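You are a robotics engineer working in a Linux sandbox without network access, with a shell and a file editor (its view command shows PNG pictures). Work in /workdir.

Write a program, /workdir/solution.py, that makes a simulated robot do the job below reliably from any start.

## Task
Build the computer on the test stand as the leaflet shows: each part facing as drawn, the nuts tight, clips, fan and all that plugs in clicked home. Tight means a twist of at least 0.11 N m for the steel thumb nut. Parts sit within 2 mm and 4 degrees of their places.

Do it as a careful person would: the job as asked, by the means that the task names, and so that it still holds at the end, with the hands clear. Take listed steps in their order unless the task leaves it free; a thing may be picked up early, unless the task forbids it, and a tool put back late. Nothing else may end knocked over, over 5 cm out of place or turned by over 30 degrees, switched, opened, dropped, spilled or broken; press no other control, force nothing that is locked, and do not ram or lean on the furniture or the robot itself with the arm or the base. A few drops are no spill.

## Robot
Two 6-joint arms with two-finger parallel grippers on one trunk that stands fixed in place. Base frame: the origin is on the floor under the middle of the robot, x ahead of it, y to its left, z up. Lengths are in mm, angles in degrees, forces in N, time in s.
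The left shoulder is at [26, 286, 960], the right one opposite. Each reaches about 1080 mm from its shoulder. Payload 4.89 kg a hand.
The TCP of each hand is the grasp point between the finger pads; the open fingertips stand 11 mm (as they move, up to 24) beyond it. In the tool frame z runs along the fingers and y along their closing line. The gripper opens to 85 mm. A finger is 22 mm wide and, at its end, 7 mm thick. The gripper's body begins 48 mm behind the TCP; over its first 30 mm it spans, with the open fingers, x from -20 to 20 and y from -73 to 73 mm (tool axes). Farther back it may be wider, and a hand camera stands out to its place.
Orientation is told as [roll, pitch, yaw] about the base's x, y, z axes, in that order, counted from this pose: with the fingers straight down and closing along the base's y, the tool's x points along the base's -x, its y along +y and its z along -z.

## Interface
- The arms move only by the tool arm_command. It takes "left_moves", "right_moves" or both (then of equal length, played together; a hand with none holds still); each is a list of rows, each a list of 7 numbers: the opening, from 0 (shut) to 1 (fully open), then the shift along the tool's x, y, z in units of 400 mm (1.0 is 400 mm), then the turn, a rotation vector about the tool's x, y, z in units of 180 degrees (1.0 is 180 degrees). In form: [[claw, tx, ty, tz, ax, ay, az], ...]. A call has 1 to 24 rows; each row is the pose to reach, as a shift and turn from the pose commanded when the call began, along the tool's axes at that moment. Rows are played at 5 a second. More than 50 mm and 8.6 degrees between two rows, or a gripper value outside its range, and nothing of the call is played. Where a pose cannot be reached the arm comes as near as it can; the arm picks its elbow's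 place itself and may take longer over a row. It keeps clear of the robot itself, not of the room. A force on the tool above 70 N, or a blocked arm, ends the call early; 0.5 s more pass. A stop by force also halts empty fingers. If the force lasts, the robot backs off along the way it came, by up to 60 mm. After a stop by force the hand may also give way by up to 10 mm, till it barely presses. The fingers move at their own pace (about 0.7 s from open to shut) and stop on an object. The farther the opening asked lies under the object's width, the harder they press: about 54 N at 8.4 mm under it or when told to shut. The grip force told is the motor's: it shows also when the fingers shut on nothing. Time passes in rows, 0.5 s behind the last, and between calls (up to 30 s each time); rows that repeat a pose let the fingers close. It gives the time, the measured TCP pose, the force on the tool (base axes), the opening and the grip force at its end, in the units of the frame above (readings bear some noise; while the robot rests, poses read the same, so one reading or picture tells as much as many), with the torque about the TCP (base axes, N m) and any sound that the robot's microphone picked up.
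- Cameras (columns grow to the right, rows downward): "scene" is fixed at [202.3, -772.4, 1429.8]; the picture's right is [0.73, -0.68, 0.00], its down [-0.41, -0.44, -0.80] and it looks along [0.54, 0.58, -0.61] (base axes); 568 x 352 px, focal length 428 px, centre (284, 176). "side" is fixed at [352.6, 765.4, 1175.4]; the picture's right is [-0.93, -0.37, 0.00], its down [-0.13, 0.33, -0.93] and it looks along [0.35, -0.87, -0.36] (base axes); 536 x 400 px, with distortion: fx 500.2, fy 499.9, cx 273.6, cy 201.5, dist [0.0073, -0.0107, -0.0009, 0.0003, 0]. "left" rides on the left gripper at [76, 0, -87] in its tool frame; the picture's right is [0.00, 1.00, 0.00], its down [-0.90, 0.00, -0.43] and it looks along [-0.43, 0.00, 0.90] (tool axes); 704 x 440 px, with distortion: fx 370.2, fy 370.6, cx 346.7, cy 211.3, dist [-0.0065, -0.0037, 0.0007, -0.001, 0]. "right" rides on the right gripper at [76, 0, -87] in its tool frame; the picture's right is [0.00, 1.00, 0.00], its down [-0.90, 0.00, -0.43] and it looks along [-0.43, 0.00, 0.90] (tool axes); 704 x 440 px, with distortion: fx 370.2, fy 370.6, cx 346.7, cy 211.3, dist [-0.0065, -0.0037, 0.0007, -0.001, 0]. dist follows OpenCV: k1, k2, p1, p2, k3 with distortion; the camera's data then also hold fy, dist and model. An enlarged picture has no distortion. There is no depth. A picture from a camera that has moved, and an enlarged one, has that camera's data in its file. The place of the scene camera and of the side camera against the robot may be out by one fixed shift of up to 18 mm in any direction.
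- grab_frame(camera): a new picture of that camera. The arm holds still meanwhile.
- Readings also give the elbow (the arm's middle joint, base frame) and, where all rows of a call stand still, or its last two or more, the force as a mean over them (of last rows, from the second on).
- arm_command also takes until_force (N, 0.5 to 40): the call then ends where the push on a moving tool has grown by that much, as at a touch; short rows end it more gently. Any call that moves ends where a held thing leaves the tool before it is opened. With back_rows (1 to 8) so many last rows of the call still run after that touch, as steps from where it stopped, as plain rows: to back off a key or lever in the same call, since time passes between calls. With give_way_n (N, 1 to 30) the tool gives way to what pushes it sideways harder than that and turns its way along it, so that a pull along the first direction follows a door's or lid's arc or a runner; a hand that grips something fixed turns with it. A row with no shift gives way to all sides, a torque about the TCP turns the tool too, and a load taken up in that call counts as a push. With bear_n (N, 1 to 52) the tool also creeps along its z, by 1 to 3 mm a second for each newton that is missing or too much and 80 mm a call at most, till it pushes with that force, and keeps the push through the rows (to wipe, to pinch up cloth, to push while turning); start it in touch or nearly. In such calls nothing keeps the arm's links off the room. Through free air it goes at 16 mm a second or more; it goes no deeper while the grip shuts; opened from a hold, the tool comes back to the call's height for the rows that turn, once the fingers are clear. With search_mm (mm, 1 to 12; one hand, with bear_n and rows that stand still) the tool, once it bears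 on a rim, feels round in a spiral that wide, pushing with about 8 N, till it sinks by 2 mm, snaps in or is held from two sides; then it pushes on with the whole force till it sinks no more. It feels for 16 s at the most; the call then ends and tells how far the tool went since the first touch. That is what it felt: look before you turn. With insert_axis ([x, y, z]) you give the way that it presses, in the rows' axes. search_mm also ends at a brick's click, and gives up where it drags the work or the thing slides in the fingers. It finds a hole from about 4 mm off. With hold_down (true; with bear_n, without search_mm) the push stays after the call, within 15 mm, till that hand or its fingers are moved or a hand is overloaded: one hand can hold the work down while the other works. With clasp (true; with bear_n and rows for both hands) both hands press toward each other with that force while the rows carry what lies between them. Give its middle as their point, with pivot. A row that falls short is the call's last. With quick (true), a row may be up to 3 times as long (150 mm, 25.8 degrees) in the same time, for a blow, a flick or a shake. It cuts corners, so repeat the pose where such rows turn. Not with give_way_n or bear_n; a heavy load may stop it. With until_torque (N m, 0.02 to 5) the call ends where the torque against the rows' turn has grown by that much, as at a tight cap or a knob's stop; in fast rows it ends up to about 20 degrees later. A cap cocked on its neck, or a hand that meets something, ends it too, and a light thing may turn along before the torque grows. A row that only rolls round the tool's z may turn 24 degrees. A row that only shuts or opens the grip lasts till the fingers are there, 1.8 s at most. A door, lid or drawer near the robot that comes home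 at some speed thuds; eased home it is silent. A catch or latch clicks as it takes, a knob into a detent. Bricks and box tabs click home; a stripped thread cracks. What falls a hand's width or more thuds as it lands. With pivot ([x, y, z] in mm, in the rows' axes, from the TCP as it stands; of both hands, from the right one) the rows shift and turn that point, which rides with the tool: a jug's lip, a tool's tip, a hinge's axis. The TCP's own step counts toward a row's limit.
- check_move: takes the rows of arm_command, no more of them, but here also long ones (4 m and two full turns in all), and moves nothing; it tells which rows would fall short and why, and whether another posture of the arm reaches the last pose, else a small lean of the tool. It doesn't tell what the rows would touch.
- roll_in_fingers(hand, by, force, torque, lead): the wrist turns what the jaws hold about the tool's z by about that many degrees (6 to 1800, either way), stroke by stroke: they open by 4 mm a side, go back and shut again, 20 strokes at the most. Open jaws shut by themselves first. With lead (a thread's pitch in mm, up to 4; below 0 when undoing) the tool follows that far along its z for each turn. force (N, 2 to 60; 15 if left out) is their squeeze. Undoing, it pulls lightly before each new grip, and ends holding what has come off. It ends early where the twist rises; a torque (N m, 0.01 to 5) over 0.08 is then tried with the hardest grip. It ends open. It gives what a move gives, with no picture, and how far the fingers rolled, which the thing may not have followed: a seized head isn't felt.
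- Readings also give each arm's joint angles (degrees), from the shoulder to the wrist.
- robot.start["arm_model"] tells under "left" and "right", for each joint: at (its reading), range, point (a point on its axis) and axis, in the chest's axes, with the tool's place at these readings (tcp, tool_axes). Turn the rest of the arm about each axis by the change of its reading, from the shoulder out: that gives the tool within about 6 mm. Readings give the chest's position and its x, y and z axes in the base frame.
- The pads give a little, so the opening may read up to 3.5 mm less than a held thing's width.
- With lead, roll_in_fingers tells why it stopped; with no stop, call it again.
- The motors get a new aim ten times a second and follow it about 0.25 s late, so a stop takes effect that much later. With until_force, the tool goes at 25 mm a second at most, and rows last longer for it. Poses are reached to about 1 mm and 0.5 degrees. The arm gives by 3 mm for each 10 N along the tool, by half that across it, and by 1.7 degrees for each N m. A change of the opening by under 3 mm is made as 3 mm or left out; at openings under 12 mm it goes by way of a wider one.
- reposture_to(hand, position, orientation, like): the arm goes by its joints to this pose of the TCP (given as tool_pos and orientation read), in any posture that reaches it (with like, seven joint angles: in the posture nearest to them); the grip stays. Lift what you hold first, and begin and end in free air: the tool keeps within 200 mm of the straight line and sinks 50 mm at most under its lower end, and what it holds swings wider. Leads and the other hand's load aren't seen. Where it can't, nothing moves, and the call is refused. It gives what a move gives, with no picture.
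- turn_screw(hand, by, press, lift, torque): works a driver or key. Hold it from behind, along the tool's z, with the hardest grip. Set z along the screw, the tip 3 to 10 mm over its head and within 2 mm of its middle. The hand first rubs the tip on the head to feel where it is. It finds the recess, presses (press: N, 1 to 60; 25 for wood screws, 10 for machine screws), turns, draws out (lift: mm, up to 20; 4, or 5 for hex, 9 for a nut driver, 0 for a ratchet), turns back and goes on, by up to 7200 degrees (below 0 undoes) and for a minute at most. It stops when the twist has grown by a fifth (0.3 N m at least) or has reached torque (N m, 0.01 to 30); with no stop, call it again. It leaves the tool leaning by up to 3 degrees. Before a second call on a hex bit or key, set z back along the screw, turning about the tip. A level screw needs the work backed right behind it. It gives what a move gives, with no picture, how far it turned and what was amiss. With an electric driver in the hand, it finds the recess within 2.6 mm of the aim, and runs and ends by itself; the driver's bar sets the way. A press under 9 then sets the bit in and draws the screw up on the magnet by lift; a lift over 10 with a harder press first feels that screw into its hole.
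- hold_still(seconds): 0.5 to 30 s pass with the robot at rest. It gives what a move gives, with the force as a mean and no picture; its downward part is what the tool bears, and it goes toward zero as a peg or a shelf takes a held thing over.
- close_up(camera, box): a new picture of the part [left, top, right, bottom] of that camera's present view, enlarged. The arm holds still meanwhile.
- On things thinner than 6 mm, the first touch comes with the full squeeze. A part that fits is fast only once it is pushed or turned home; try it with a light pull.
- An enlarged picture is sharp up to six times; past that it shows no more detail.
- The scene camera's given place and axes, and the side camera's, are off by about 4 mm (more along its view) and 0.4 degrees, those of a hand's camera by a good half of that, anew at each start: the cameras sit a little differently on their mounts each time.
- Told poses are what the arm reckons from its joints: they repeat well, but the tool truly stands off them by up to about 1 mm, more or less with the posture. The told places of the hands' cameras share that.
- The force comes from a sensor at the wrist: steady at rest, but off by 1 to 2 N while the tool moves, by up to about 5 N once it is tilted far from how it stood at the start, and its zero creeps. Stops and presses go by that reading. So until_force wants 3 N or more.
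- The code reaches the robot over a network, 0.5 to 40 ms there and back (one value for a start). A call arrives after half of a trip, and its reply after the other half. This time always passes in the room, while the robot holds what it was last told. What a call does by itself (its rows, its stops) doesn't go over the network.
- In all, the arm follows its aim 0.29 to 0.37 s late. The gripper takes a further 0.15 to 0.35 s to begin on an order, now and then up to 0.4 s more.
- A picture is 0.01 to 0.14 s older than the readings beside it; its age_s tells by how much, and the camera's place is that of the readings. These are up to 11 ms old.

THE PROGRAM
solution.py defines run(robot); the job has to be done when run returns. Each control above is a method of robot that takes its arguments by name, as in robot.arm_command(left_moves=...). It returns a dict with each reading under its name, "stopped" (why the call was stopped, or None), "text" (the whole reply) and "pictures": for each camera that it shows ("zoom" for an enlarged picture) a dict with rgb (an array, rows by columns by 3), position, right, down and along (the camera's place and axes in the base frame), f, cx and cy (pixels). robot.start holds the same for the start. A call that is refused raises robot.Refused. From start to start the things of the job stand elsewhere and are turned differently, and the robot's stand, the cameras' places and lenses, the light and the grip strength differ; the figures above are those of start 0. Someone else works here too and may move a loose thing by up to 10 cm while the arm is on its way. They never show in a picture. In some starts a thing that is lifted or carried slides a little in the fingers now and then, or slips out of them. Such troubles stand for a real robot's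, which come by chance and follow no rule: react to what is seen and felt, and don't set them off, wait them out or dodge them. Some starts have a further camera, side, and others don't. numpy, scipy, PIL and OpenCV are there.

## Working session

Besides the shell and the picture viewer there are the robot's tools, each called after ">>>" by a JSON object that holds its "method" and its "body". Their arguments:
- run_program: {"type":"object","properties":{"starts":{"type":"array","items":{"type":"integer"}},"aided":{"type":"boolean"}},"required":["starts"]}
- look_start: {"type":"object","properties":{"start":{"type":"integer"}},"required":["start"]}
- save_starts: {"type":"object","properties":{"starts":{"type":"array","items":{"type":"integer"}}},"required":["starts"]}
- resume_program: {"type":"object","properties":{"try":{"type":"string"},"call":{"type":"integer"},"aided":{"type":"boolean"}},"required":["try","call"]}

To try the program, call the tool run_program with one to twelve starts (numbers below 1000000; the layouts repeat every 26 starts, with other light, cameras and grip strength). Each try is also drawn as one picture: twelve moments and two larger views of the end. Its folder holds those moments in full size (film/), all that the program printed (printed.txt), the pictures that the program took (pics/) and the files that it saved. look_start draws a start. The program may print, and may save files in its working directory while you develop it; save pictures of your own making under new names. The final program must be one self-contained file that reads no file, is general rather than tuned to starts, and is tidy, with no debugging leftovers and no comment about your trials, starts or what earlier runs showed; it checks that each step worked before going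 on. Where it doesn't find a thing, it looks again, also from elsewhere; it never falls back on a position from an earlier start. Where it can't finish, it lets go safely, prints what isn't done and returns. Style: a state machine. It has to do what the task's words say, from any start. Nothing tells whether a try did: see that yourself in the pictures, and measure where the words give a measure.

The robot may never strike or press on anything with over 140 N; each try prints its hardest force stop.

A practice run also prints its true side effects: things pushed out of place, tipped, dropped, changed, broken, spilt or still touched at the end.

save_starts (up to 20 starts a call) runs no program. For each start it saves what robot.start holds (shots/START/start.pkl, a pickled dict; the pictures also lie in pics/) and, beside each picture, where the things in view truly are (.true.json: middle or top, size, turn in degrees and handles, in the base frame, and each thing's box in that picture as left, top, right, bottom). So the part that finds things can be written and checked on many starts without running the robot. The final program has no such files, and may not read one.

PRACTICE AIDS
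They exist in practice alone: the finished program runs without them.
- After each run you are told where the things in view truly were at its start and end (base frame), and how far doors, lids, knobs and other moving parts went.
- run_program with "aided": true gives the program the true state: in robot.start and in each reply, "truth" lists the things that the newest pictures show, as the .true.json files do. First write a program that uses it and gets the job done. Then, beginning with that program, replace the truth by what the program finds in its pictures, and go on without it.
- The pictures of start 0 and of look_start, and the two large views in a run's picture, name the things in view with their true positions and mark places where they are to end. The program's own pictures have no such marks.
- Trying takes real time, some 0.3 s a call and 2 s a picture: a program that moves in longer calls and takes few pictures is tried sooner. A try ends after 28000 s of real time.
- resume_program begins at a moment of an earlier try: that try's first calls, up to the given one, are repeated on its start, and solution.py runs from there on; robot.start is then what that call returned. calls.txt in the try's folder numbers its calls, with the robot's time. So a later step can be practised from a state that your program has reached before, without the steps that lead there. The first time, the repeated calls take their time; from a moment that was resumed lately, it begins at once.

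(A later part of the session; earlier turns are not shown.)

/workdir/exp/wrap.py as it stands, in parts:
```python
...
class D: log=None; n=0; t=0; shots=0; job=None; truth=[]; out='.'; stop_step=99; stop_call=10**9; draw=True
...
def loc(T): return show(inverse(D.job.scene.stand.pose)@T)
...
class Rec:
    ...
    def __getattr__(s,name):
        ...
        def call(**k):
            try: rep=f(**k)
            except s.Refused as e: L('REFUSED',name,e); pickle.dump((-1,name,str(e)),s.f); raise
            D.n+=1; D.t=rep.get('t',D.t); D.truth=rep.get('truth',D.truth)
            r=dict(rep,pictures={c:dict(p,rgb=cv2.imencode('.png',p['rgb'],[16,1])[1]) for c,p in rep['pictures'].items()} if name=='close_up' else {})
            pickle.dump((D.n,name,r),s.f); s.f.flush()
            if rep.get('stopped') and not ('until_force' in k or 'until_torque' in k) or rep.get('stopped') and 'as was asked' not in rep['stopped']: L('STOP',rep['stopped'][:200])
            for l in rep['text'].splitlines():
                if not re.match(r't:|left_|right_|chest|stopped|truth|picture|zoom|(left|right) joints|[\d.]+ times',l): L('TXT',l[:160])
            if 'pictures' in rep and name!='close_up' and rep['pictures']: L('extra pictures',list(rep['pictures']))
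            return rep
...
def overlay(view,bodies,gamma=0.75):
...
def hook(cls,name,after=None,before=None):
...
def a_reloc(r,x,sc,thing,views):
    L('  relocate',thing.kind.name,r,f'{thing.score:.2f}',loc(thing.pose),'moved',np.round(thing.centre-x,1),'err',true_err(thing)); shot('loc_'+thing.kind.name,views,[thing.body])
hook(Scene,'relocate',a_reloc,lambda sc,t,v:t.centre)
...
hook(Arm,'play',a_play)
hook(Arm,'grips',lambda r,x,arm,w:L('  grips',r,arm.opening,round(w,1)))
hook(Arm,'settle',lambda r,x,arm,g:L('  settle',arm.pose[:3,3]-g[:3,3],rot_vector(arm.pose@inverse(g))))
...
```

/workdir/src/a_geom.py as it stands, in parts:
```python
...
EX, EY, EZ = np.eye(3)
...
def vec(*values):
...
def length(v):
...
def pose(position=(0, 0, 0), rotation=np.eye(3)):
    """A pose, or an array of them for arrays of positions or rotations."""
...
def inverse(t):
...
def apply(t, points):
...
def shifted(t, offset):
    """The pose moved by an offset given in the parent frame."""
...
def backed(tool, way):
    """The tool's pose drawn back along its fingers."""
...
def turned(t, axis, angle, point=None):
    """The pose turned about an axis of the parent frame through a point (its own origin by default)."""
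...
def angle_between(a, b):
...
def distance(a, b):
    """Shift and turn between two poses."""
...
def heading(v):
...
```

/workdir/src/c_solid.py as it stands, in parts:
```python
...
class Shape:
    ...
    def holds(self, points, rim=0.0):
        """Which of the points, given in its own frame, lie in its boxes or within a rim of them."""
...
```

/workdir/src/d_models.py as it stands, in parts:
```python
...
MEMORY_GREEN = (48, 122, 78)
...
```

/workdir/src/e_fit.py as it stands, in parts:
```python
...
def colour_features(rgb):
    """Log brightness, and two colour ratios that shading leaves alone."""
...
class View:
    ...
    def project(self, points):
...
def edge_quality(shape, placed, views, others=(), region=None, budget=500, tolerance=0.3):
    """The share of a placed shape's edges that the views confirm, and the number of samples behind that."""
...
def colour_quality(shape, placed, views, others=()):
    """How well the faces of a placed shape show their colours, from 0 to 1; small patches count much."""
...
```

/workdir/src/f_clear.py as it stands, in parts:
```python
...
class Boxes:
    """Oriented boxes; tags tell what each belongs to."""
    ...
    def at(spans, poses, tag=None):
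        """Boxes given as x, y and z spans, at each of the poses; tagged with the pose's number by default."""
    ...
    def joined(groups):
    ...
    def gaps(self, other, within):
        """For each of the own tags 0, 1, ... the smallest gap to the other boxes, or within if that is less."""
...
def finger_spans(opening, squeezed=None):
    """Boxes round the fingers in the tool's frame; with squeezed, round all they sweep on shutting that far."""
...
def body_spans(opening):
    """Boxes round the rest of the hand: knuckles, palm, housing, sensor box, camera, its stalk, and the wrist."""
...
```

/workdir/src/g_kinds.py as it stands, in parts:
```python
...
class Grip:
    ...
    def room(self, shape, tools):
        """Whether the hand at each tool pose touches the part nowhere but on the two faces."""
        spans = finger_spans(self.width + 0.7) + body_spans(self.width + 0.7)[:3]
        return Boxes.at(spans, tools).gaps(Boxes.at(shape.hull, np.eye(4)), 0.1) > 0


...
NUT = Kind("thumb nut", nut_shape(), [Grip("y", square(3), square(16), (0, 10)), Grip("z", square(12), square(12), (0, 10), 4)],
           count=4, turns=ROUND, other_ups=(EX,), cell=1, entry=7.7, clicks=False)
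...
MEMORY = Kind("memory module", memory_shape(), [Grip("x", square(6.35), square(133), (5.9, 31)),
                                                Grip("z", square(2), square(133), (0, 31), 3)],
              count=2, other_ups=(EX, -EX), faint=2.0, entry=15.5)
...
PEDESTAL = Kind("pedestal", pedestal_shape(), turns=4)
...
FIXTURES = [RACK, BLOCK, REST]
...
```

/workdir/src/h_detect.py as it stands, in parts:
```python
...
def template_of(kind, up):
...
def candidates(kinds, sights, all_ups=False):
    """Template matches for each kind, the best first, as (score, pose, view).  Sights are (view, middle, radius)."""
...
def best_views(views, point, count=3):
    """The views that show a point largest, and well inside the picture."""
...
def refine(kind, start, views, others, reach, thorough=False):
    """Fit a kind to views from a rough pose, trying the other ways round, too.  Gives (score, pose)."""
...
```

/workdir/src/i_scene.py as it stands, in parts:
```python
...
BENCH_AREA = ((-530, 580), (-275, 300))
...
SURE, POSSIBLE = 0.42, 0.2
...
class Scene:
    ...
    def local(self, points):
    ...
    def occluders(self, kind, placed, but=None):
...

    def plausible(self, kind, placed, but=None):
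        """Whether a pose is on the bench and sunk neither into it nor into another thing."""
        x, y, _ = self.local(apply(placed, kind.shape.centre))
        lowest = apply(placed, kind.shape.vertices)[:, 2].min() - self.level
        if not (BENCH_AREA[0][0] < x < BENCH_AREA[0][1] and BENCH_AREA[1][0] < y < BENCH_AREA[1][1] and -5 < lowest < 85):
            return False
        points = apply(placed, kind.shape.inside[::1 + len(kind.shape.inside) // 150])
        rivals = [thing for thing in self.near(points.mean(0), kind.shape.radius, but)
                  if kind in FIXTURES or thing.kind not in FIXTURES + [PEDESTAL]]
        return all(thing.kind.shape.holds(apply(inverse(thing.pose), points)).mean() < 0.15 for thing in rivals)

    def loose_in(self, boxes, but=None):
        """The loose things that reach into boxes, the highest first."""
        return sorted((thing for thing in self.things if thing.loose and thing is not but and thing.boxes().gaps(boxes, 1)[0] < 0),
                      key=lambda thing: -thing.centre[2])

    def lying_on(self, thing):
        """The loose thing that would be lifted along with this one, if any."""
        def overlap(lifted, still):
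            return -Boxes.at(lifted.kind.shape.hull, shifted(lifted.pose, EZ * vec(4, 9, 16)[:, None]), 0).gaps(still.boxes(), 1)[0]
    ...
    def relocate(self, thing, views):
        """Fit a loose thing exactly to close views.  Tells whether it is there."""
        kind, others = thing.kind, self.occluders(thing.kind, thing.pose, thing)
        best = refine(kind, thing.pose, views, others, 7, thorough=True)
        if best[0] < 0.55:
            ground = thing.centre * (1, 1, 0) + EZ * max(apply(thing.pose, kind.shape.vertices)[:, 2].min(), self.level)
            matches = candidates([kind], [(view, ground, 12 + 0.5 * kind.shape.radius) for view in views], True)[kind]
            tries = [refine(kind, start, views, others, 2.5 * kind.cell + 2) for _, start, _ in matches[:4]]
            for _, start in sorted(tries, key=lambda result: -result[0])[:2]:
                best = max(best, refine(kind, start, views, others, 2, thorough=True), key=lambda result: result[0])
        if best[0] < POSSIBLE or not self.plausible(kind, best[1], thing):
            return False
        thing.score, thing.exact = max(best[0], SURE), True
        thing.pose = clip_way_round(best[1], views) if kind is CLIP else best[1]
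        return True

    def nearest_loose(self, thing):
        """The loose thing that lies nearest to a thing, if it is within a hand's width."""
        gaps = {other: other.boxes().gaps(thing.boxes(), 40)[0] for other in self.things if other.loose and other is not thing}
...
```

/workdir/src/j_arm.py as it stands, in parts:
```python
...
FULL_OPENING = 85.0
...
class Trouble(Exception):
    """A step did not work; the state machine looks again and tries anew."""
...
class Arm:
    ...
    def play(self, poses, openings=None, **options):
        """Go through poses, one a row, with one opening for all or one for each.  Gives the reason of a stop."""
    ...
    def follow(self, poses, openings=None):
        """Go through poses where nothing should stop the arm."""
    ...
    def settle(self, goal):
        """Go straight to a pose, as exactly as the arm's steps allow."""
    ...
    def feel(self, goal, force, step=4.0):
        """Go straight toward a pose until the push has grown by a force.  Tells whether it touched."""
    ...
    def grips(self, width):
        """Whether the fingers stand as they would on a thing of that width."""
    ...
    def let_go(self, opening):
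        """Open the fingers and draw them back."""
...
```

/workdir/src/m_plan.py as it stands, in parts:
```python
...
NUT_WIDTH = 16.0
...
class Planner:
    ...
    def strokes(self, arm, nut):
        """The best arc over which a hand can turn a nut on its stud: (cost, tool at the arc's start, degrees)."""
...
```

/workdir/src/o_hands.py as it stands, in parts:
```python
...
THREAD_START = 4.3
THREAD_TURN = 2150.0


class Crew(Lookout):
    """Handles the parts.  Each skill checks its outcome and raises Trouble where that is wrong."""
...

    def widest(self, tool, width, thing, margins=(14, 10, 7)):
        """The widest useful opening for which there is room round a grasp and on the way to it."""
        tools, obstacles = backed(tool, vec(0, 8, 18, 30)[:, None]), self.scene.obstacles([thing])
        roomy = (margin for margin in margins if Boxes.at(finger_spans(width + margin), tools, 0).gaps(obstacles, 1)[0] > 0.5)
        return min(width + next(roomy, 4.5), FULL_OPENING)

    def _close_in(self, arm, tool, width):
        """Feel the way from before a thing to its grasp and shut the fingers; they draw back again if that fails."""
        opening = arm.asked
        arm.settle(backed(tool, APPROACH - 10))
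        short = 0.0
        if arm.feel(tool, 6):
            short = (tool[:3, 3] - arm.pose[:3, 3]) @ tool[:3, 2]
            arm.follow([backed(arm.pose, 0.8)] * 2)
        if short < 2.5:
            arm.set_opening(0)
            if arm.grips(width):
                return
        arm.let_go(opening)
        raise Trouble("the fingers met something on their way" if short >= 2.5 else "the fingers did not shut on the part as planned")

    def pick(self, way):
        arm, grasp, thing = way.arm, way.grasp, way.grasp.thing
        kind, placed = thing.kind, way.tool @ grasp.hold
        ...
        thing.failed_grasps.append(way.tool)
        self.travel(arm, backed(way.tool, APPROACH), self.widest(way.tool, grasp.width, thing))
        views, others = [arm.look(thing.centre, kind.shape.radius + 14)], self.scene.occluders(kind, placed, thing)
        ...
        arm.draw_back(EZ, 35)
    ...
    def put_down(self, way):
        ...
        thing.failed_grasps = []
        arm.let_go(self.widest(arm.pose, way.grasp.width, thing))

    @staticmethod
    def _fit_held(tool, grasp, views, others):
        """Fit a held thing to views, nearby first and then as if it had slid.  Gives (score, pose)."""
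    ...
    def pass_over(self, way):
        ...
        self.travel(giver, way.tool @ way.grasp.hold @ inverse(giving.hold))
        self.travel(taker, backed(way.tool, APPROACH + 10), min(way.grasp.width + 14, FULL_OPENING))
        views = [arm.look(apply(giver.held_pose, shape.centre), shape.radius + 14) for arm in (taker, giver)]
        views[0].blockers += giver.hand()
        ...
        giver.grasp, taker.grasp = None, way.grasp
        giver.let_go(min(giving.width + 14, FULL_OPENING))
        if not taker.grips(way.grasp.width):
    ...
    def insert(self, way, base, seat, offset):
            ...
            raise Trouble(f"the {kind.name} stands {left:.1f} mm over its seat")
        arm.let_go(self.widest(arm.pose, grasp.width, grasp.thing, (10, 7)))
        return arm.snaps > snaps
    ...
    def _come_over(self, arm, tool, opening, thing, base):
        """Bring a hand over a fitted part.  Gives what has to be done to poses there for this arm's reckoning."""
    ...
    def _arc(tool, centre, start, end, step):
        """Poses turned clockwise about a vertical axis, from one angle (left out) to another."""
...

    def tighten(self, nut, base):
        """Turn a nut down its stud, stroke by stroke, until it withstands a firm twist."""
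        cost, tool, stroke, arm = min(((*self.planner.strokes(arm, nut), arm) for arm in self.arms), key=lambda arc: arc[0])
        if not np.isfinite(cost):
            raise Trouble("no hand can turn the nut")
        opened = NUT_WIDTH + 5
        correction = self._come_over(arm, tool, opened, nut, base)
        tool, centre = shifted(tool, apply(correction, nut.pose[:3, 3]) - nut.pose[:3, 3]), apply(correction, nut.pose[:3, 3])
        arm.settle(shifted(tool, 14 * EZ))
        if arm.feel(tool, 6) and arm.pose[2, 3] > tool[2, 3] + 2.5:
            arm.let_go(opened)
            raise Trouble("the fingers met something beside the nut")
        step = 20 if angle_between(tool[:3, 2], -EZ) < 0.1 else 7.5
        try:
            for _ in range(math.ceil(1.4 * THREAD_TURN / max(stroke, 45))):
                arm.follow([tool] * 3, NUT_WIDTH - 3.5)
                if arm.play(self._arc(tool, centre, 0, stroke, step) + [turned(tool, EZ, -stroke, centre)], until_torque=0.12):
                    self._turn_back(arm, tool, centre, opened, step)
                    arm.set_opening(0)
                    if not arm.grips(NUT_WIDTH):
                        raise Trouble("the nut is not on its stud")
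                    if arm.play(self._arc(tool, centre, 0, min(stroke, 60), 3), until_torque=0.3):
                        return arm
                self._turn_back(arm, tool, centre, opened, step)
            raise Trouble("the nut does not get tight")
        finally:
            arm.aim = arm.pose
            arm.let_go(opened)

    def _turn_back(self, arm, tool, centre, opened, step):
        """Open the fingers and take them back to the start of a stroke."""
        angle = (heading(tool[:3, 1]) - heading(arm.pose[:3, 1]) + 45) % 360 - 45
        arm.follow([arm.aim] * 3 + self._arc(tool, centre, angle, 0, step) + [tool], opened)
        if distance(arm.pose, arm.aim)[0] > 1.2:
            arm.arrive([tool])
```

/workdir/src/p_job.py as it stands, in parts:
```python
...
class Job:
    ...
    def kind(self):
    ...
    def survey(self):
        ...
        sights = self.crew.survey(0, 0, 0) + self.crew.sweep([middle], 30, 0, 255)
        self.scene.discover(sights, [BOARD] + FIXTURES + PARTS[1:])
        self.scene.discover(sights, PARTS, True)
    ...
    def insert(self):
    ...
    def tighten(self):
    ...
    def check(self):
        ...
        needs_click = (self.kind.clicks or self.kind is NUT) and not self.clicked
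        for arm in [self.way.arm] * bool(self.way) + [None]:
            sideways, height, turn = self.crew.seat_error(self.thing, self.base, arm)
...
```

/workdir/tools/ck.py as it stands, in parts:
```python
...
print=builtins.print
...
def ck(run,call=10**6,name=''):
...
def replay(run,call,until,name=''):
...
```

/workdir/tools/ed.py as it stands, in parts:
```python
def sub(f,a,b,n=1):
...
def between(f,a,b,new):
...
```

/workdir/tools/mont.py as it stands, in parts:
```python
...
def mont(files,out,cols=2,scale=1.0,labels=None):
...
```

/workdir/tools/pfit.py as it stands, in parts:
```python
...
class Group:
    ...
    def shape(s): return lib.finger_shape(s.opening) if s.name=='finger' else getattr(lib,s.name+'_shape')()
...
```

View /workdir/v/a.png

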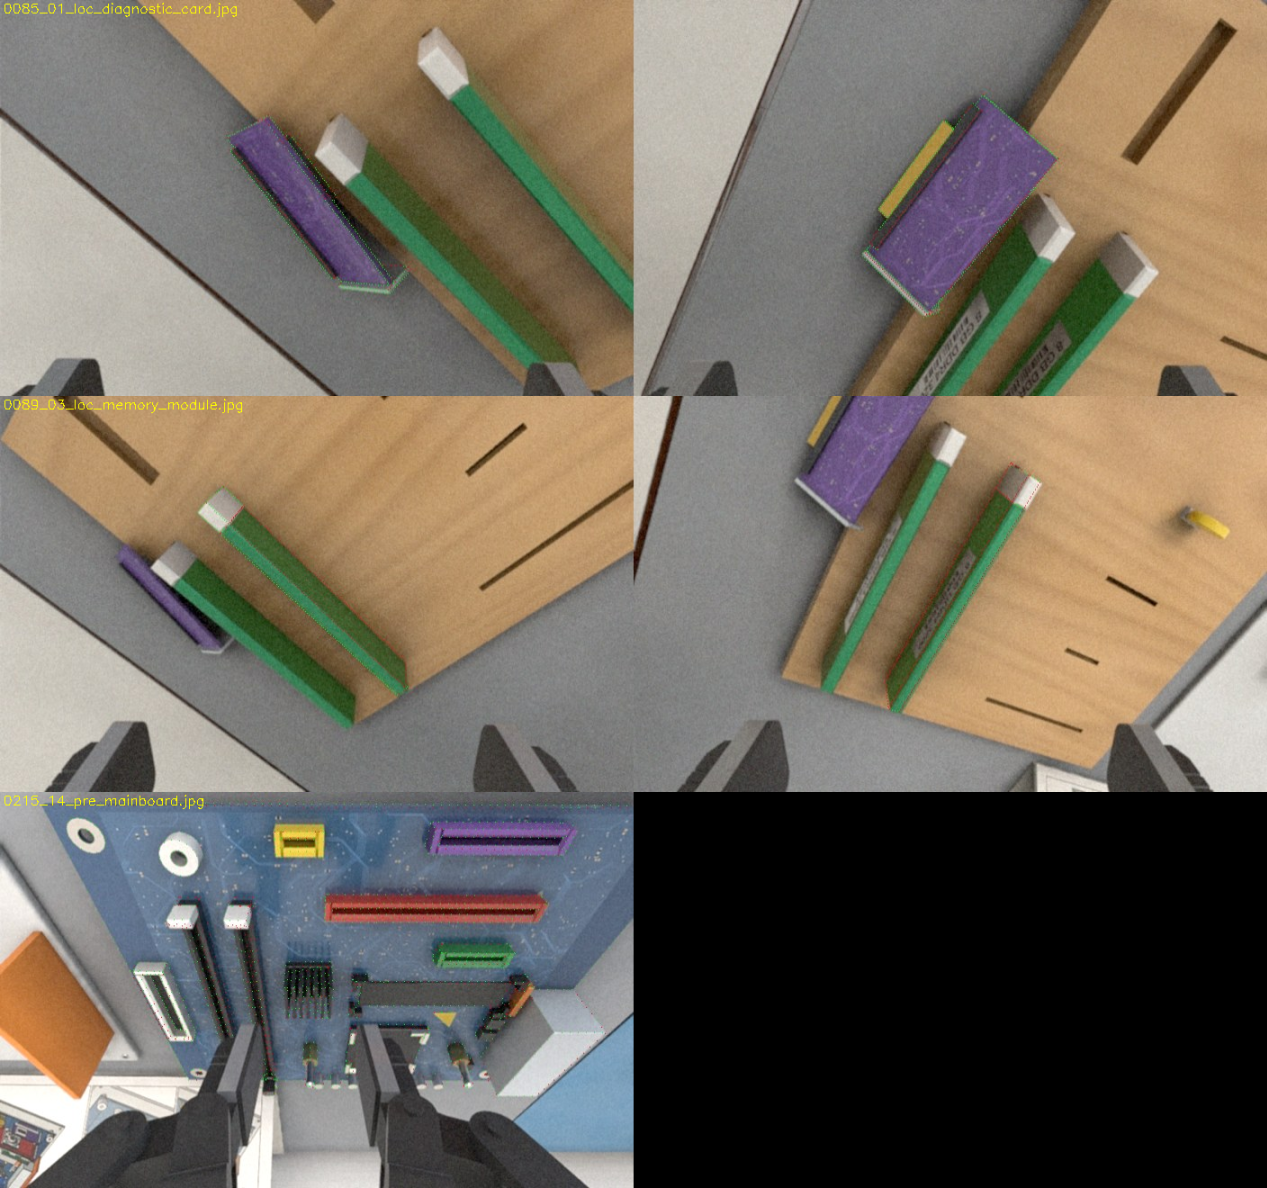

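```bash
cd /workdir; cat > /tmp/t.py <<'EOF'
exec(open('/workdir/tools/ck.py').read())
def b(sc,t,v):
    if t.kind is MEMORY:
        o=sc.occluders(t.kind,t.pose,t)
        s,p=refine(t.kind,t.pose,v,o,7,True); print(s,loc(p),edge_quality(t.kind.shape,p,v,o,budget=200,tolerance=.5),colour_quality(t.kind.shape,p,v,o),sc.plausible(t.kind,p,t))
        D.a=getattr(D,'a',[])+[overlay(x,[(t.kind.shape,p)]+o) for x in v]
        for view in v:
            for q in [(0,20,31),(3.2,40,22),(-3.2,40,22),(0,-60,31),(3.2,-60,22),(-3.2,-60,22)]:
                px=view.project(apply(p,q))[0]; print(q,(view.rgb[int(px[1]),int(px[0])]*view.gain).round(),end=' ')
            print()
hook(Scene,'relocate',None,b)
job=replay('029_start2',81,89)
mont(D.a,W+'v/a.png',2,1)
print(colour_features(MEMORY_GREEN))
EOF
OMP_NUM_THREADS=1 python /tmp/t.py
```

```text
[81] CHOOSE  step 0 t=0 cpu=1 
[85]   relocate diagnostic card True 0.58 [416.  -25.8   1.4][ 48.    1.9 -97.8] moved [-0.4 -0.5  6. ] err 
0.41995444377368496 [371.1  25.5   7.6][-0.1  0.1 -0. ] (0.42251070681950514, 509) 0.49697491329265625 True
(0, 20, 31) [30. 94. 54.] (3.2, 40, 22) [ 37. 108.  63.] (-3.2, 40, 22) [43. 51. 16.] (0, -60, 31) [183. 179. 164.] (3.2, -60, 22) [176. 172. 157.] (-3.2, -60, 22) [123. 114. 110.] Traceback (most recent call last):
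  File "/tmp/t.py", line 12, in <module>
    job=replay('029_start2',81,89)
  File "<string>", line 35, in replay
  File "/workdir/src/p_job.py", line 48, in run
    state = getattr(self, state.name.lower())()
  File "/workdir/exp/wrap.py", line 45, in g
    r=f(*a,**k)
  File "/workdir/src/p_job.py", line 108, in choose
    return State.CHOOSE if self.crew.locate(self.thing) else self._lose(self.thing, self.thing.centre)
                           ~~~~~~~~~~~~~~~~^^^^^^^^^^^^
  File "/workdir/src/n_crew.py", line 152, in locate
    self.scene.relocate(other, views)
    ~~~~~~~~~~~~~~~~~~~^^^^^^^^^^^^^^
  File "/workdir/exp/wrap.py", line 44, in g
    x=before(*a,**k) if before else None
      ~~~~~~^^^^^^^^
  File "/tmp/t.py", line 9, in b
    px=view.project(apply(p,q))[0]; print(q,(view.rgb[int(px[1]),int(px[0])]*view.gain).round(),end=' ')
                                             ~~~~~~~~^^^^^^^^^^^^^^^^^^^^^^^
IndexError: index 454 is out of bounds for axis 0 with size 442
```

```bash
cd /workdir; cat > /tmp/e.py <<'EOF'
import sys; sys.path.insert(0,'tools')
from ed import *
between('i_scene.py','        kind, others = thing.kind, self.occluders(thing.kind, thing.pose, thing)','        thing.score, thing.exact','''        kind, others = thing.kind, self.occluders(thing.kind, thing.pose, thing)

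        def fitted(start, reach, thorough):
            score, placed = refine(kind, start, views, others, reach, thorough)
            return score * self.plausible(kind, placed, thing), placed

        best = fitted(thing.pose, 7, True)
        if best[0] < 0.55:
            ground = thing.centre * (1, 1, 0) + EZ * max(apply(thing.pose, kind.shape.vertices)[:, 2].min(), self.level)
            matches = candidates([kind], [(view, ground, 12 + 0.5 * kind.shape.radius) for view in views], True)[kind]
            tries = [fitted(start, 2.5 * kind.cell + 2, False) for _, start, _ in matches[:4]]
            for _, start in sorted(tries, key=lambda result: -result[0])[:2]:
                best = max(best, fitted(start, 2, True), key=lambda result: result[0])
        if best[0] < POSSIBLE:
            return False
''')
between('i_scene.py','    def plausible(','    def loose_in(','''    def plausible(self, kind, placed, but=None):
        """Whether a pose is on the bench or on something, and sunk neither into it nor into another thing."""
        centre = apply(placed, kind.shape.centre)
        x, y, _ = self.local(centre)
        lowest = apply(placed, kind.shape.vertices)[:, 2].min() - self.level
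        if not (BENCH_AREA[0][0] < x < BENCH_AREA[0][1] and BENCH_AREA[1][0] < y < BENCH_AREA[1][1] and -5 < lowest < 85):
            return False
        near = self.near(centre, kind.shape.radius + 10, but)
        boxes = Boxes.at(kind.shape.hull, placed, 0)
        if lowest > 23 and all(thing is self.leaflet or boxes.gaps(thing.boxes(), 9)[0] >= 9 for thing in near):
            return False
        on_leaflet = apply(inverse(self.leaflet.pose), centre)
        if abs(on_leaflet[0]) < 205 and on_leaflet[2] < 1:
            return False
        points = apply(placed, kind.shape.inside[::1 + len(kind.shape.inside) // 150])
        rivals = [thing for thing in near if kind in FIXTURES or thing.kind not in FIXTURES + [PEDESTAL]]
        return all(thing.kind.shape.holds(apply(inverse(thing.pose), points)).mean() < 0.15 for thing in rivals)

''')
sub('g_kinds.py','finger_spans(self.width + 0.7) + body_spans(self.width + 0.7)[:3]','finger_spans(self.width + 5, self.width + 0.7) + body_spans(self.width + 0.7)[:3]')
between('o_hands.py','    def widest(','    def _close_in(','''    def widest(self, tool, grasp, margins=(14, 10, 7)):
        """The widest useful opening for which there is room round a grasp and on the way to it."""
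        tools = backed(tool, vec(0, 8, 18, 30)[:, None])
        obstacles = Boxes.joined([self.scene.obstacles([grasp.thing]), Boxes.at(grasp.thing.kind.shape.hull, tool @ grasp.hold)])
        roomy = (margin for margin in margins if Boxes.at(finger_spans(grasp.width + margin), tools, 0).gaps(obstacles, 1)[0] > 0.8)
        return min(grasp.width + next(roomy, 4.5), FULL_OPENING)

''')
sub('o_hands.py','self.widest(way.tool, grasp.width, thing)','self.widest(way.tool, grasp)')
sub('o_hands.py','self.widest(arm.pose, way.grasp.width, thing)','self.widest(arm.pose, way.grasp)')
sub('o_hands.py','self.widest(arm.pose, grasp.width, grasp.thing, (10, 7))','self.widest(arm.pose, grasp, (10, 7))')
sub('o_hands.py','min(way.grasp.width + 14, FULL_OPENING))\n        views','self.widest(way.tool, way.grasp))\n        views')
sub('o_hands.py','giver.let_go(min(giving.width + 14, FULL_OPENING))','giver.let_go(self.widest(giver.pose, giving))')
between('o_hands.py','    @staticmethod\n    def _arc(',None,'''    def tighten(self, nut, base):
        """Turn a nut down its stud, stroke by stroke, until it withstands a firm twist.  Gives the arm that did it."""
        cost, tool, stroke, arm = min(((*self.planner.strokes(arm, nut), arm) for arm in self.arms), key=lambda arc: arc[0])
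        if not np.isfinite(cost):
            raise Trouble("no hand can turn the nut")
        centre = apply(self._come_over(arm, tool, NUT_OPENING, nut, base), nut.pose[:3, 3])
        tool = shifted(tool, centre - nut.pose[:3, 3])
        step = 22.5 if angle_between(tool[:3, 2], -EZ) < 0.1 else 7.5

        def arc(start, end, step):
            angles = np.linspace(start, end, math.ceil(abs(end - start) / step) + 1)
            return [turned(tool, EZ, -angle, centre) for angle in angles]

        def grip_anew(opening):
            angle = (heading(tool[:3, 1]) - heading(arm.aim[:3, 1]) + 45) % 360 - 45
            back = [arm.aim] + arc(angle, 0, step)[distance(arm.aim, turned(tool, EZ, -angle, centre))[1] < 0.01:]
            arm.follow(back + [tool] * 3, [NUT_OPENING] * (len(back) + 1) + [opening] * 2)
            if not arm.grips(NUT_WIDTH - 1):
                raise Trouble("the nut is not on its stud")
            if max(distance(arm.pose, arm.aim)) > 2:
                arm.aim = arm.pose

        arm.settle(shifted(tool, 14 * EZ))
        try:
            if arm.feel(tool, 6) and arm.pose[2, 3] > tool[2, 3] + 2.5:
                raise Trouble("the fingers met something beside the nut")
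            for _ in range(math.ceil(1.4 * THREAD_TURN / stroke)):
                grip_anew(NUT_WIDTH - 3.5)
                if arm.play(arc(0, stroke, step), until_torque=SNUG):
                    grip_anew(0)
                    if arm.play(arc(0, min(stroke, 60), 3), until_torque=TIGHT):
                        return arm
            raise Trouble("the nut does not get tight")
        finally:
            arm.aim = arm.pose
            arm.let_go(NUT_OPENING)
''')
sub('o_hands.py','[distance(arm.aim, turned(tool, EZ, -angle, centre))[1] < 0.01:]','')
sub('o_hands.py','THREAD_TURN = 2150.0\n','THREAD_TURN = 2150.0\nNUT_OPENING = NUT_WIDTH + 5\nSNUG, TIGHT = 0.12, 0.3\n')
sub('p_job.py','for arm in [self.way.arm] * bool(self.way) + [None]:','for arm in (self.way.arm, None) if self.way else (None,):')
EOF
python /tmp/e.py; sed -i "s/'as was asked' not in rep\['stopped'\]/'asked' not in rep['stopped']/" exp/wrap.py; sed -i "s/hook(Arm,'grips',lambda r,x,arm,w:L(/hook(Arm,'grips',lambda r,x,arm,w:r and w==15 or L(/" exp/wrap.py
cat > /tmp/t.py <<'EOF'
exec(open('/workdir/tools/ck.py').read())
S=[]
hook(Scene,'discover',None,lambda sc,s,*a:S.append(s))
job=replay('029_start2',0,81)
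pickle.dump([(v.rgb,v.focal,v.centre,v.camera,v.gain,m) for v,m,_ in S[0]],open('/tmp/s.pkl','wb'))
P=vec(887,-117,751); A=[]
for v,m,r in S[0]:
    if length(m-P)<170:
        px=v.project(P)[0]; x,y=px.astype(int); 
        if v.holds(px,30): A.append(cv2.resize(overlay(v,[],1)[y-30:y+30,x-30:x+30],None,fx=5,fy=5,interpolation=cv2.INTER_CUBIC))
        c=candidates([NUT],[(v,m,r)])[NUT]; print(round(length(m-P)),[(round(float(s),2),round(length(p[:2,3]-P[:2]))) for s,p,_ in c])
T=pose(P-5*EZ); V=best_views([s[0] for s in S[0]],P); o=job.scene.occluders(NUT,T); s,p=refine(NUT,T,V,o,4.5); print(s,p[:3,3],edge_quality(NUT.shape,p,V,o,tolerance=.5),colour_quality(NUT.shape,p,V,o))
t=template_of(NUT,(0,0,1)); print([(c,len(p),n) for c,p,n in t.patches])
mont(A,W+'v/a.png',5,1)
EOF
OMP_NUM_THREADS=1 python /tmp/t.py | cut -c1-400
```

```text
[0] CALIBRATE  step 0 t=0 cpu=0 
[27]   calib left 3 [-0.2 -2.8  3.2][-0.1  0.2 -0.1] stand [ 864.7 -119.9  740.8][  0.  -0. -90.] gain [152. 151. 156.]
[39]   calib right 3 [0.6 1.4 1.2][ 0.1 -0.1 -0.5] stand [ 864.5 -120.1  740.9][  0.   0. -90.] gain [166. 171. 180.]
[39]   stand [ 864.6 -120.   740.9][  0.   0. -90.] leaflet [-12.  128.4   3.3][58.2 -0.4 -1.4]
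[39] SURVEY  step 0 t=67 cpu=3 
[81]   discovered [('mainboard', 0.49, [-275, 21, 29]), ('rack', 0.61, [275, -7, 7]), ('block', 0.87, [-285, -159, 6]), ('graphics card', 0.51, [22, -48, 12]), ('network card', 0.65, [425, -195, 2]), ('cooler', 0.7, [-20, -201, 20]), ('fan', 0.57, [88, -189, 6]), ('memory module', 0.43, [372, 25, 22]), ('memory module', 0.37, [334, 25, 22]), ('power module', 0.54, [287, -203, 4]), ('storage stick'
[81]   discovered [('diagnostic card', 0.23, [399, -23, 7]), ('thumb nut', 0.38, [162, 116, 10])] missing []
[81]   discovered [] missing []
[81] CHOOSE  step 0 t=145 cpu=18 
150 [(0.83, 220), (0.69, 189), (0.68, 188), (0.52, 173), (0.47, 175), (0.46, 232), (0.3, 210), (0.28, 231), (0.28, 136), (0.27, 228), (0.26, 172), (0.26, 173)]
28 [(0.37, 1), (0.33, 88), (0.33, 145), (0.3, 93), (0.26, 87), (0.24, 98), (0.21, 97), (0.19, 98), (0.19, 102), (0.17, 91), (0.15, 11)]
155 [(0.25, 192), (0.25, 123), (0.22, 183), (0.21, 156), (0.2, 113), (0.19, 117), (0.19, 148), (0.18, 206), (0.18, 147), (0.17, 87), (0.17, 99), (0.16, 137)]
23 [(0.39, 4), (0.25, 97), (0.24, 114), (0.21, 117), (0.19, 110), (0.17, 87), (0.17, 104), (0.16, 93), (0.16, 81), (0.15, 99)]
0.42001595366809275 [ 886.8 -117.2  745.3] (0.47619643316181576, 93) 0.8820224689196016
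[((np.float64(35.0), np.float64(35.0), np.float64(35.0)), 4, np.float64(14.655768000000004)), ((np.float64(155.0), np.float64(155.0), np.float64(155.0)), 13, np.float64(187.07656800000004))]
```

View /workdir/v/a.png

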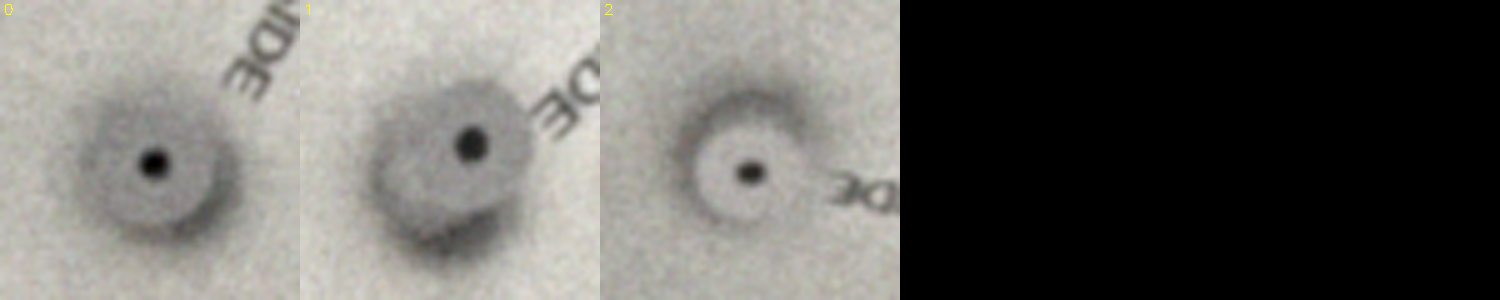

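```bash
cd /workdir && wc -l src/*.py exp/wrap.py tools/*.py && cat cfg.py && ls runs | tail -8 && cat src/g_kinds.py
```

```text
   135 src/a_geom.py
    76 src/b_kin.py
   129 src/c_solid.py
   234 src/d_models.py
   298 src/e_fit.py
    85 src/f_clear.py
   163 src/g_kinds.py
   211 src/h_detect.py
   232 src/i_scene.py
   171 src/j_arm.py
   105 src/k_travel.py
    31 src/l_calib.py
   254 src/m_plan.py
   162 src/n_crew.py
   246 src/o_hands.py
   253 src/p_job.py
   119 exp/wrap.py
    20 tools/base0.py
     6 tools/build.py
    38 tools/ck.py
     4 tools/ed.py
    68 tools/gather.py
    31 tools/groups.py
    39 tools/lib.py
    15 tools/mont.py
    37 tools/ortho.py
   109 tools/pfit.py
     9 tools/show.py
    12 tools/sv.py
    16 tools/t_cal.py
    13 tools/t_cal2.py
    14 tools/t_dbg.py
    49 tools/t_det.py
     6 tools/t_g.py
    12 tools/t_kin.py
    17 tools/t_leaf.py
    21 tools/t_leaf2.py
    12 tools/t_nut.py
    17 tools/t_nut2.py
    15 tools/t_ortho.py
    54 tools/t_pad.py
    48 tools/t_plan.py
     8 tools/t_stand.py
  3594 total
stop_step=99
024_start0
025_start0
026_start0
027_start0
027_start2
028_start0
029_start0
029_start2


# ----------------------------------------------------------------------------
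# Kinds of things: how they lie, how they can be held, and where they go.
# ----------------------------------------------------------------------------

ROUND = 12
BITES = np.array([3.2, 4.5, 5.8, 7.2, 8.6, 10.5, 13.0, 16.0, 20.0, 25.0])
SIDE_STEPS = np.array([-34.0, -26, -19, -13, -8, -5, -2.5, 0, 2.5, 5, 8, 13, 19, 26, 34])


class Grasps:
    """Tool poses in a part's frame, each with the width held, a cost and the number of its group of likes."""

    def __init__(self, tools, widths, costs, groups):
        self.tools, self.widths, self.costs, self.groups = tools, widths, costs, groups

    @staticmethod
    def single(tool, width):
        return Grasps(tool[None], vec(width), vec(0), np.zeros(1, int))


class Grip:
    """Two opposite faces of a part: a box, and the axis along which the fingers close on it."""

    def __init__(self, axis, xs, ys, zs, cost=0.0):
        self.index, self.spans, self.cost = "xyz".index(axis), np.array([xs, ys, zs], float), cost
        self.width = float(np.ptp(self.spans[self.index]))

    def _face_points(self):
        marks = [np.linspace(low, high, 1 if k == self.index else max(2, int((high - low) / 1.5) + 1))
                 for k, (low, high) in enumerate(self.spans)]
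        points = np.array(list(itertools.product(*marks)))
        points[:, self.index] = self.spans[self.index].mean()
        return points

    def placements(self, shape, heavy):
        """Ways to lay the pads on the faces, as rows of Grasps without the group's number."""
        closing, middle, points = np.eye(3)[self.index], self.spans.mean(1), self._face_points()
        for angle in range(0, 360, 10):
            axes = frame_zy(rot(closing, angle) @ np.roll(closing, 1), closing)
            across, _, along = ((points - middle) @ axes).T
            for side in SIDE_STEPS:
                under = np.abs(across - side) < 9.5
                if not under.any():
                    continue
                tips = along[under].min() + BITES
                touch = under & (along < tips[:, None] - 0.3)
                share = touch / touch.sum(1, keepdims=True)
                contacts = share @ points
                spread = np.sqrt(np.maximum(share @ length(points) ** 2 - length(contacts) ** 2, 0.1))
                lever = length((contacts - shape.centre) * (1 - closing))
                costs = (self.cost + 12 / BITES + 10 / spread + ((share @ across - side) / 5) ** 2
                         + lever / (8 if heavy else 25) + 0.1 * np.maximum(tips - along[under].max() - 7, 0))
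                for k in np.flatnonzero((costs < 14) & (tips < along[under].max() + 12)):
                    place = middle + axes @ (side, 0, tips[k] - fingertip_reach(self.width))
                    yield pose(place, axes), costs[k], (angle, round(side / 9))

    def room(self, shape, tools):
        """Whether the hand at each tool pose touches the part nowhere but on the two faces."""
        spans = finger_spans(self.width + 5, self.width + 0.7) + body_spans(self.width + 0.7)[:3]
        return Boxes.at(spans, tools).gaps(Boxes.at(shape.hull, np.eye(4)), 0.1) > 0


class Kind:
    """What is known of a kind of thing.

    turns is its symmetry about z; ups are the sides that usually lie up, and other_ups those that may after a fall;
    cell is the grain, in mm, at which it is searched; faint makes up for edges that hardly show;
    entry is how deep it goes into its seat.
    """

    def __init__(self, name, shape, grips=(), count=1, turns=1, ups=(EZ,), other_ups=(), cell=2, faint=1.0, entry=6.0, clicks=True):
        self.name, self.shape, self.grips, self.count, self.turns = name, shape, grips, count, turns
        self.ups, self.other_ups, self.cell, self.faint, self.entry, self.clicks = ups, other_ups, cell, faint, entry, clicks
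        self.symmetries = pose(rotation=yaws(turns))

    def grasps(self):
        rows, groups = [], {}
        for number, grip in enumerate(self.grips):
            found = list(grip.placements(self.shape, heavy=self.shape.radius > 100))
            for (tool, cost, like), fits in zip(found, grip.room(self.shape, np.array([f[0] for f in found]))):
                for flip, spin in enumerate(pose(rotation=yaws(2)) if fits else ()):
                    rows.append((tool @ spin, grip.width, cost, groups.setdefault((number, like, flip), len(groups))))
        return Grasps(*map(np.array, zip(*rows)))

    def side_up(self, placed):
        """The direction, in its own frame, that is up once the thing has settled from a pose."""
        if self.turns == ROUND and abs(placed[2, 2]) < 0.7:
            return unit(placed[2, :3] * (1, 1, 0))
        return max(self.ups + self.other_ups + (-EZ,) * (self.turns == ROUND), key=lambda side: placed[2, :3] @ side)

    def equals(self, placed):
        """All poses that mean the same; a round thing is first rolled so that its y axis is level."""
        if self.turns == ROUND and abs(placed[2, 2]) < 0.97:
            placed = pose(placed[:3, 3], frame_zy(placed[:3, 2], np.cross(EZ, placed[:3, 2])))
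        if self is NUT and placed[2, 2] < 0.5:
            flipped = placed @ pose(2 * self.shape.centre, rot(EY, 180))
            return np.concatenate([side @ self.symmetries for side in (placed, flipped) if side[2, 2] > -0.5])
        return placed @ self.symmetries


def card_kind(name, shape, plug, thickness_grips):
    ends, top = (shape.low[0], shape.high[0]), shape.high[2] - 0.2
    grips = thickness_grips + [Grip("z", square(plug), square(2), (0, top), 1.5)]
    if ends[1] - ends[0] < 78:
        grips.append(Grip("x", ends, square(2), (6.1, top), 0.5))
    return Kind(name, shape, grips, ups=(EY, EZ), other_ups=(-EY,))


BOARD = Kind("mainboard", board_shape(), [Grip(axis, about(25, 22.1), about(-13, 22), (3, 17.2)) for axis in "xy"],
             cell=4, entry=10.1, clicks=False)
NUT = Kind("thumb nut", nut_shape(), [Grip("y", square(3), square(16), (0, 10)), Grip("z", square(12), square(12), (0, 10), 4)],
           count=4, turns=ROUND, other_ups=(EX,), cell=1, entry=7.7, clicks=False)
PROCESSOR = Kind("processor", processor_shape(), [Grip("x", square(37.5), square(33), (0, 4.6)),
                                                  Grip("y", square(33), square(37.5), (0, 4.6))],
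                 other_ups=(-EZ,), faint=1.7, entry=3.5, clicks=False)
STICK = Kind("storage stick", stick_shape(), [Grip("y", square(80), square(22.1), (0, 9.7))],
             other_ups=(-EZ, EY, -EY), entry=3.6)
COOLER = Kind("cooler", cooler_shape(), [Grip("y", square(58), square(58.1), (3, 32)),
                                         Grip("x", square(58.1), square(58), (6.7, 32), 0.5)],
              turns=2, other_ups=(-EZ, EY), entry=16.0, clicks=False)
CLIP = Kind("cooler clip", clip_shape(), [Grip("y", square(1), square(13), (0, 33)), Grip("z", square(8), square(8), (0, 34), 3)],
            count=2, turns=ROUND, ups=(EX,), other_ups=(EZ, -EZ), entry=12.9)
FAN = Kind("fan", fan_shape(), [Grip("y", square(50), square(50.1), (0, 15))], turns=4, other_ups=(-EZ, EX), entry=4.1)
MEMORY = Kind("memory module", memory_shape(), [Grip("x", square(6.35), square(133), (5.9, 31)),
                                                Grip("z", square(2), square(133), (0, 31), 3)],
              count=2, other_ups=(EX, -EX), faint=2.0, entry=15.5)
POWER = Kind("power module", power_shape(), [Grip("y", (-4, 2), square(52.2), (6.1, 38)),
                                             Grip("x", (-3.1, 4.95), square(44), (15, 35)),
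                                             Grip("z", (-3.1, -1.1), square(50), (0, 38), 2)],
             ups=(EX,), other_ups=(-EX, EZ))
NETWORK = card_kind("network card", network_shape(), 26, [Grip("y", (-33, 35), square(2), (33.6, 43.5)),
                                                          Grip("y", (-14, 35), (-2.6, 1), (10, 43.5), 1.5)])
GRAPHICS = card_kind("graphics card", graphics_shape(), 80, [Grip("y", (-55, 56), (-5.1, 1), (10, 53.2)),
                                                             Grip("y", (-13, 29), (-12, 1), (10, 51.6))])
DIAGNOSTIC = card_kind("diagnostic card", diagnostic_shape(), 40, [Grip("y", (-33, -1), square(2), (10, 39.5)),
                                                                   Grip("y", (0, 26), (-5, 1), (17.7, 35.4))])
BEEPER = Kind("beeper", beeper_shape(), [Grip("y", square(1), square(12.5), (6.1, 17.4)),
                                         Grip("z", square(4), square(4), (0, 17.4), 3)],
              turns=ROUND, ups=(EX,), other_ups=(EZ, -EZ), cell=1)
CELL = Kind("coin cell", cell_shape(), [Grip("y", square(16), square(4.4), (11, 29)),
                                        Grip("x", square(20.8), square(4), (16, 23.4), 2)],
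            other_ups=(EY, -EY), cell=1, faint=1.4)

STAND = Kind("test stand", stand_shape(), cell=4)
RACK = Kind("rack", rack_shape(), cell=4)
BLOCK = Kind("block", block_shape(), cell=4)
REST = Kind("board rest", rest_shape(), turns=2, cell=4)
PEDESTAL = Kind("pedestal", pedestal_shape(), turns=4)
LEAFLET = Kind("leaflet", leaflet_shape())

FIXTURES = [RACK, BLOCK, REST]
PARTS = [BOARD, GRAPHICS, NETWORK, DIAGNOSTIC, COOLER, FAN, MEMORY, POWER, STICK, PROCESSOR, CLIP, CELL, BEEPER, NUT]
LEAFLET_BY_STAND = pose((-5, 122, 0), rot(EX, 59.6))

# The leaflet's steps, each with its seat: the mainboard's in the stand's frame, all others in the board's.
STEPS = [(kind, pose((*place, height))) for kind, places, height in (
    (BOARD, [(0, 0)], 18 + BOARD_THICKNESS), (NUT, BOARD_HOLES, 0.0), (PROCESSOR, [PROCESSOR_AT], 3.9), (STICK, [STICK_AT], 1.8),
    (COOLER, [PROCESSOR_AT], 8.95), (CLIP, STUDS_AT, 15.05), (FAN, [PROCESSOR_AT], 41.0), (MEMORY, MEMORY_AT, 0.6),
    (POWER, [POWER_AT], 0.6), (NETWORK, [NETWORK_AT], 0.6), (GRAPHICS, [GRAPHICS_AT], 0.6), (DIAGNOSTIC, [DIAGNOSTIC_AT], 0.6),
    (BEEPER, [BEEPER_AT], 0.6), (CELL, [CELL_AT], 0.8)) for place in places]
```

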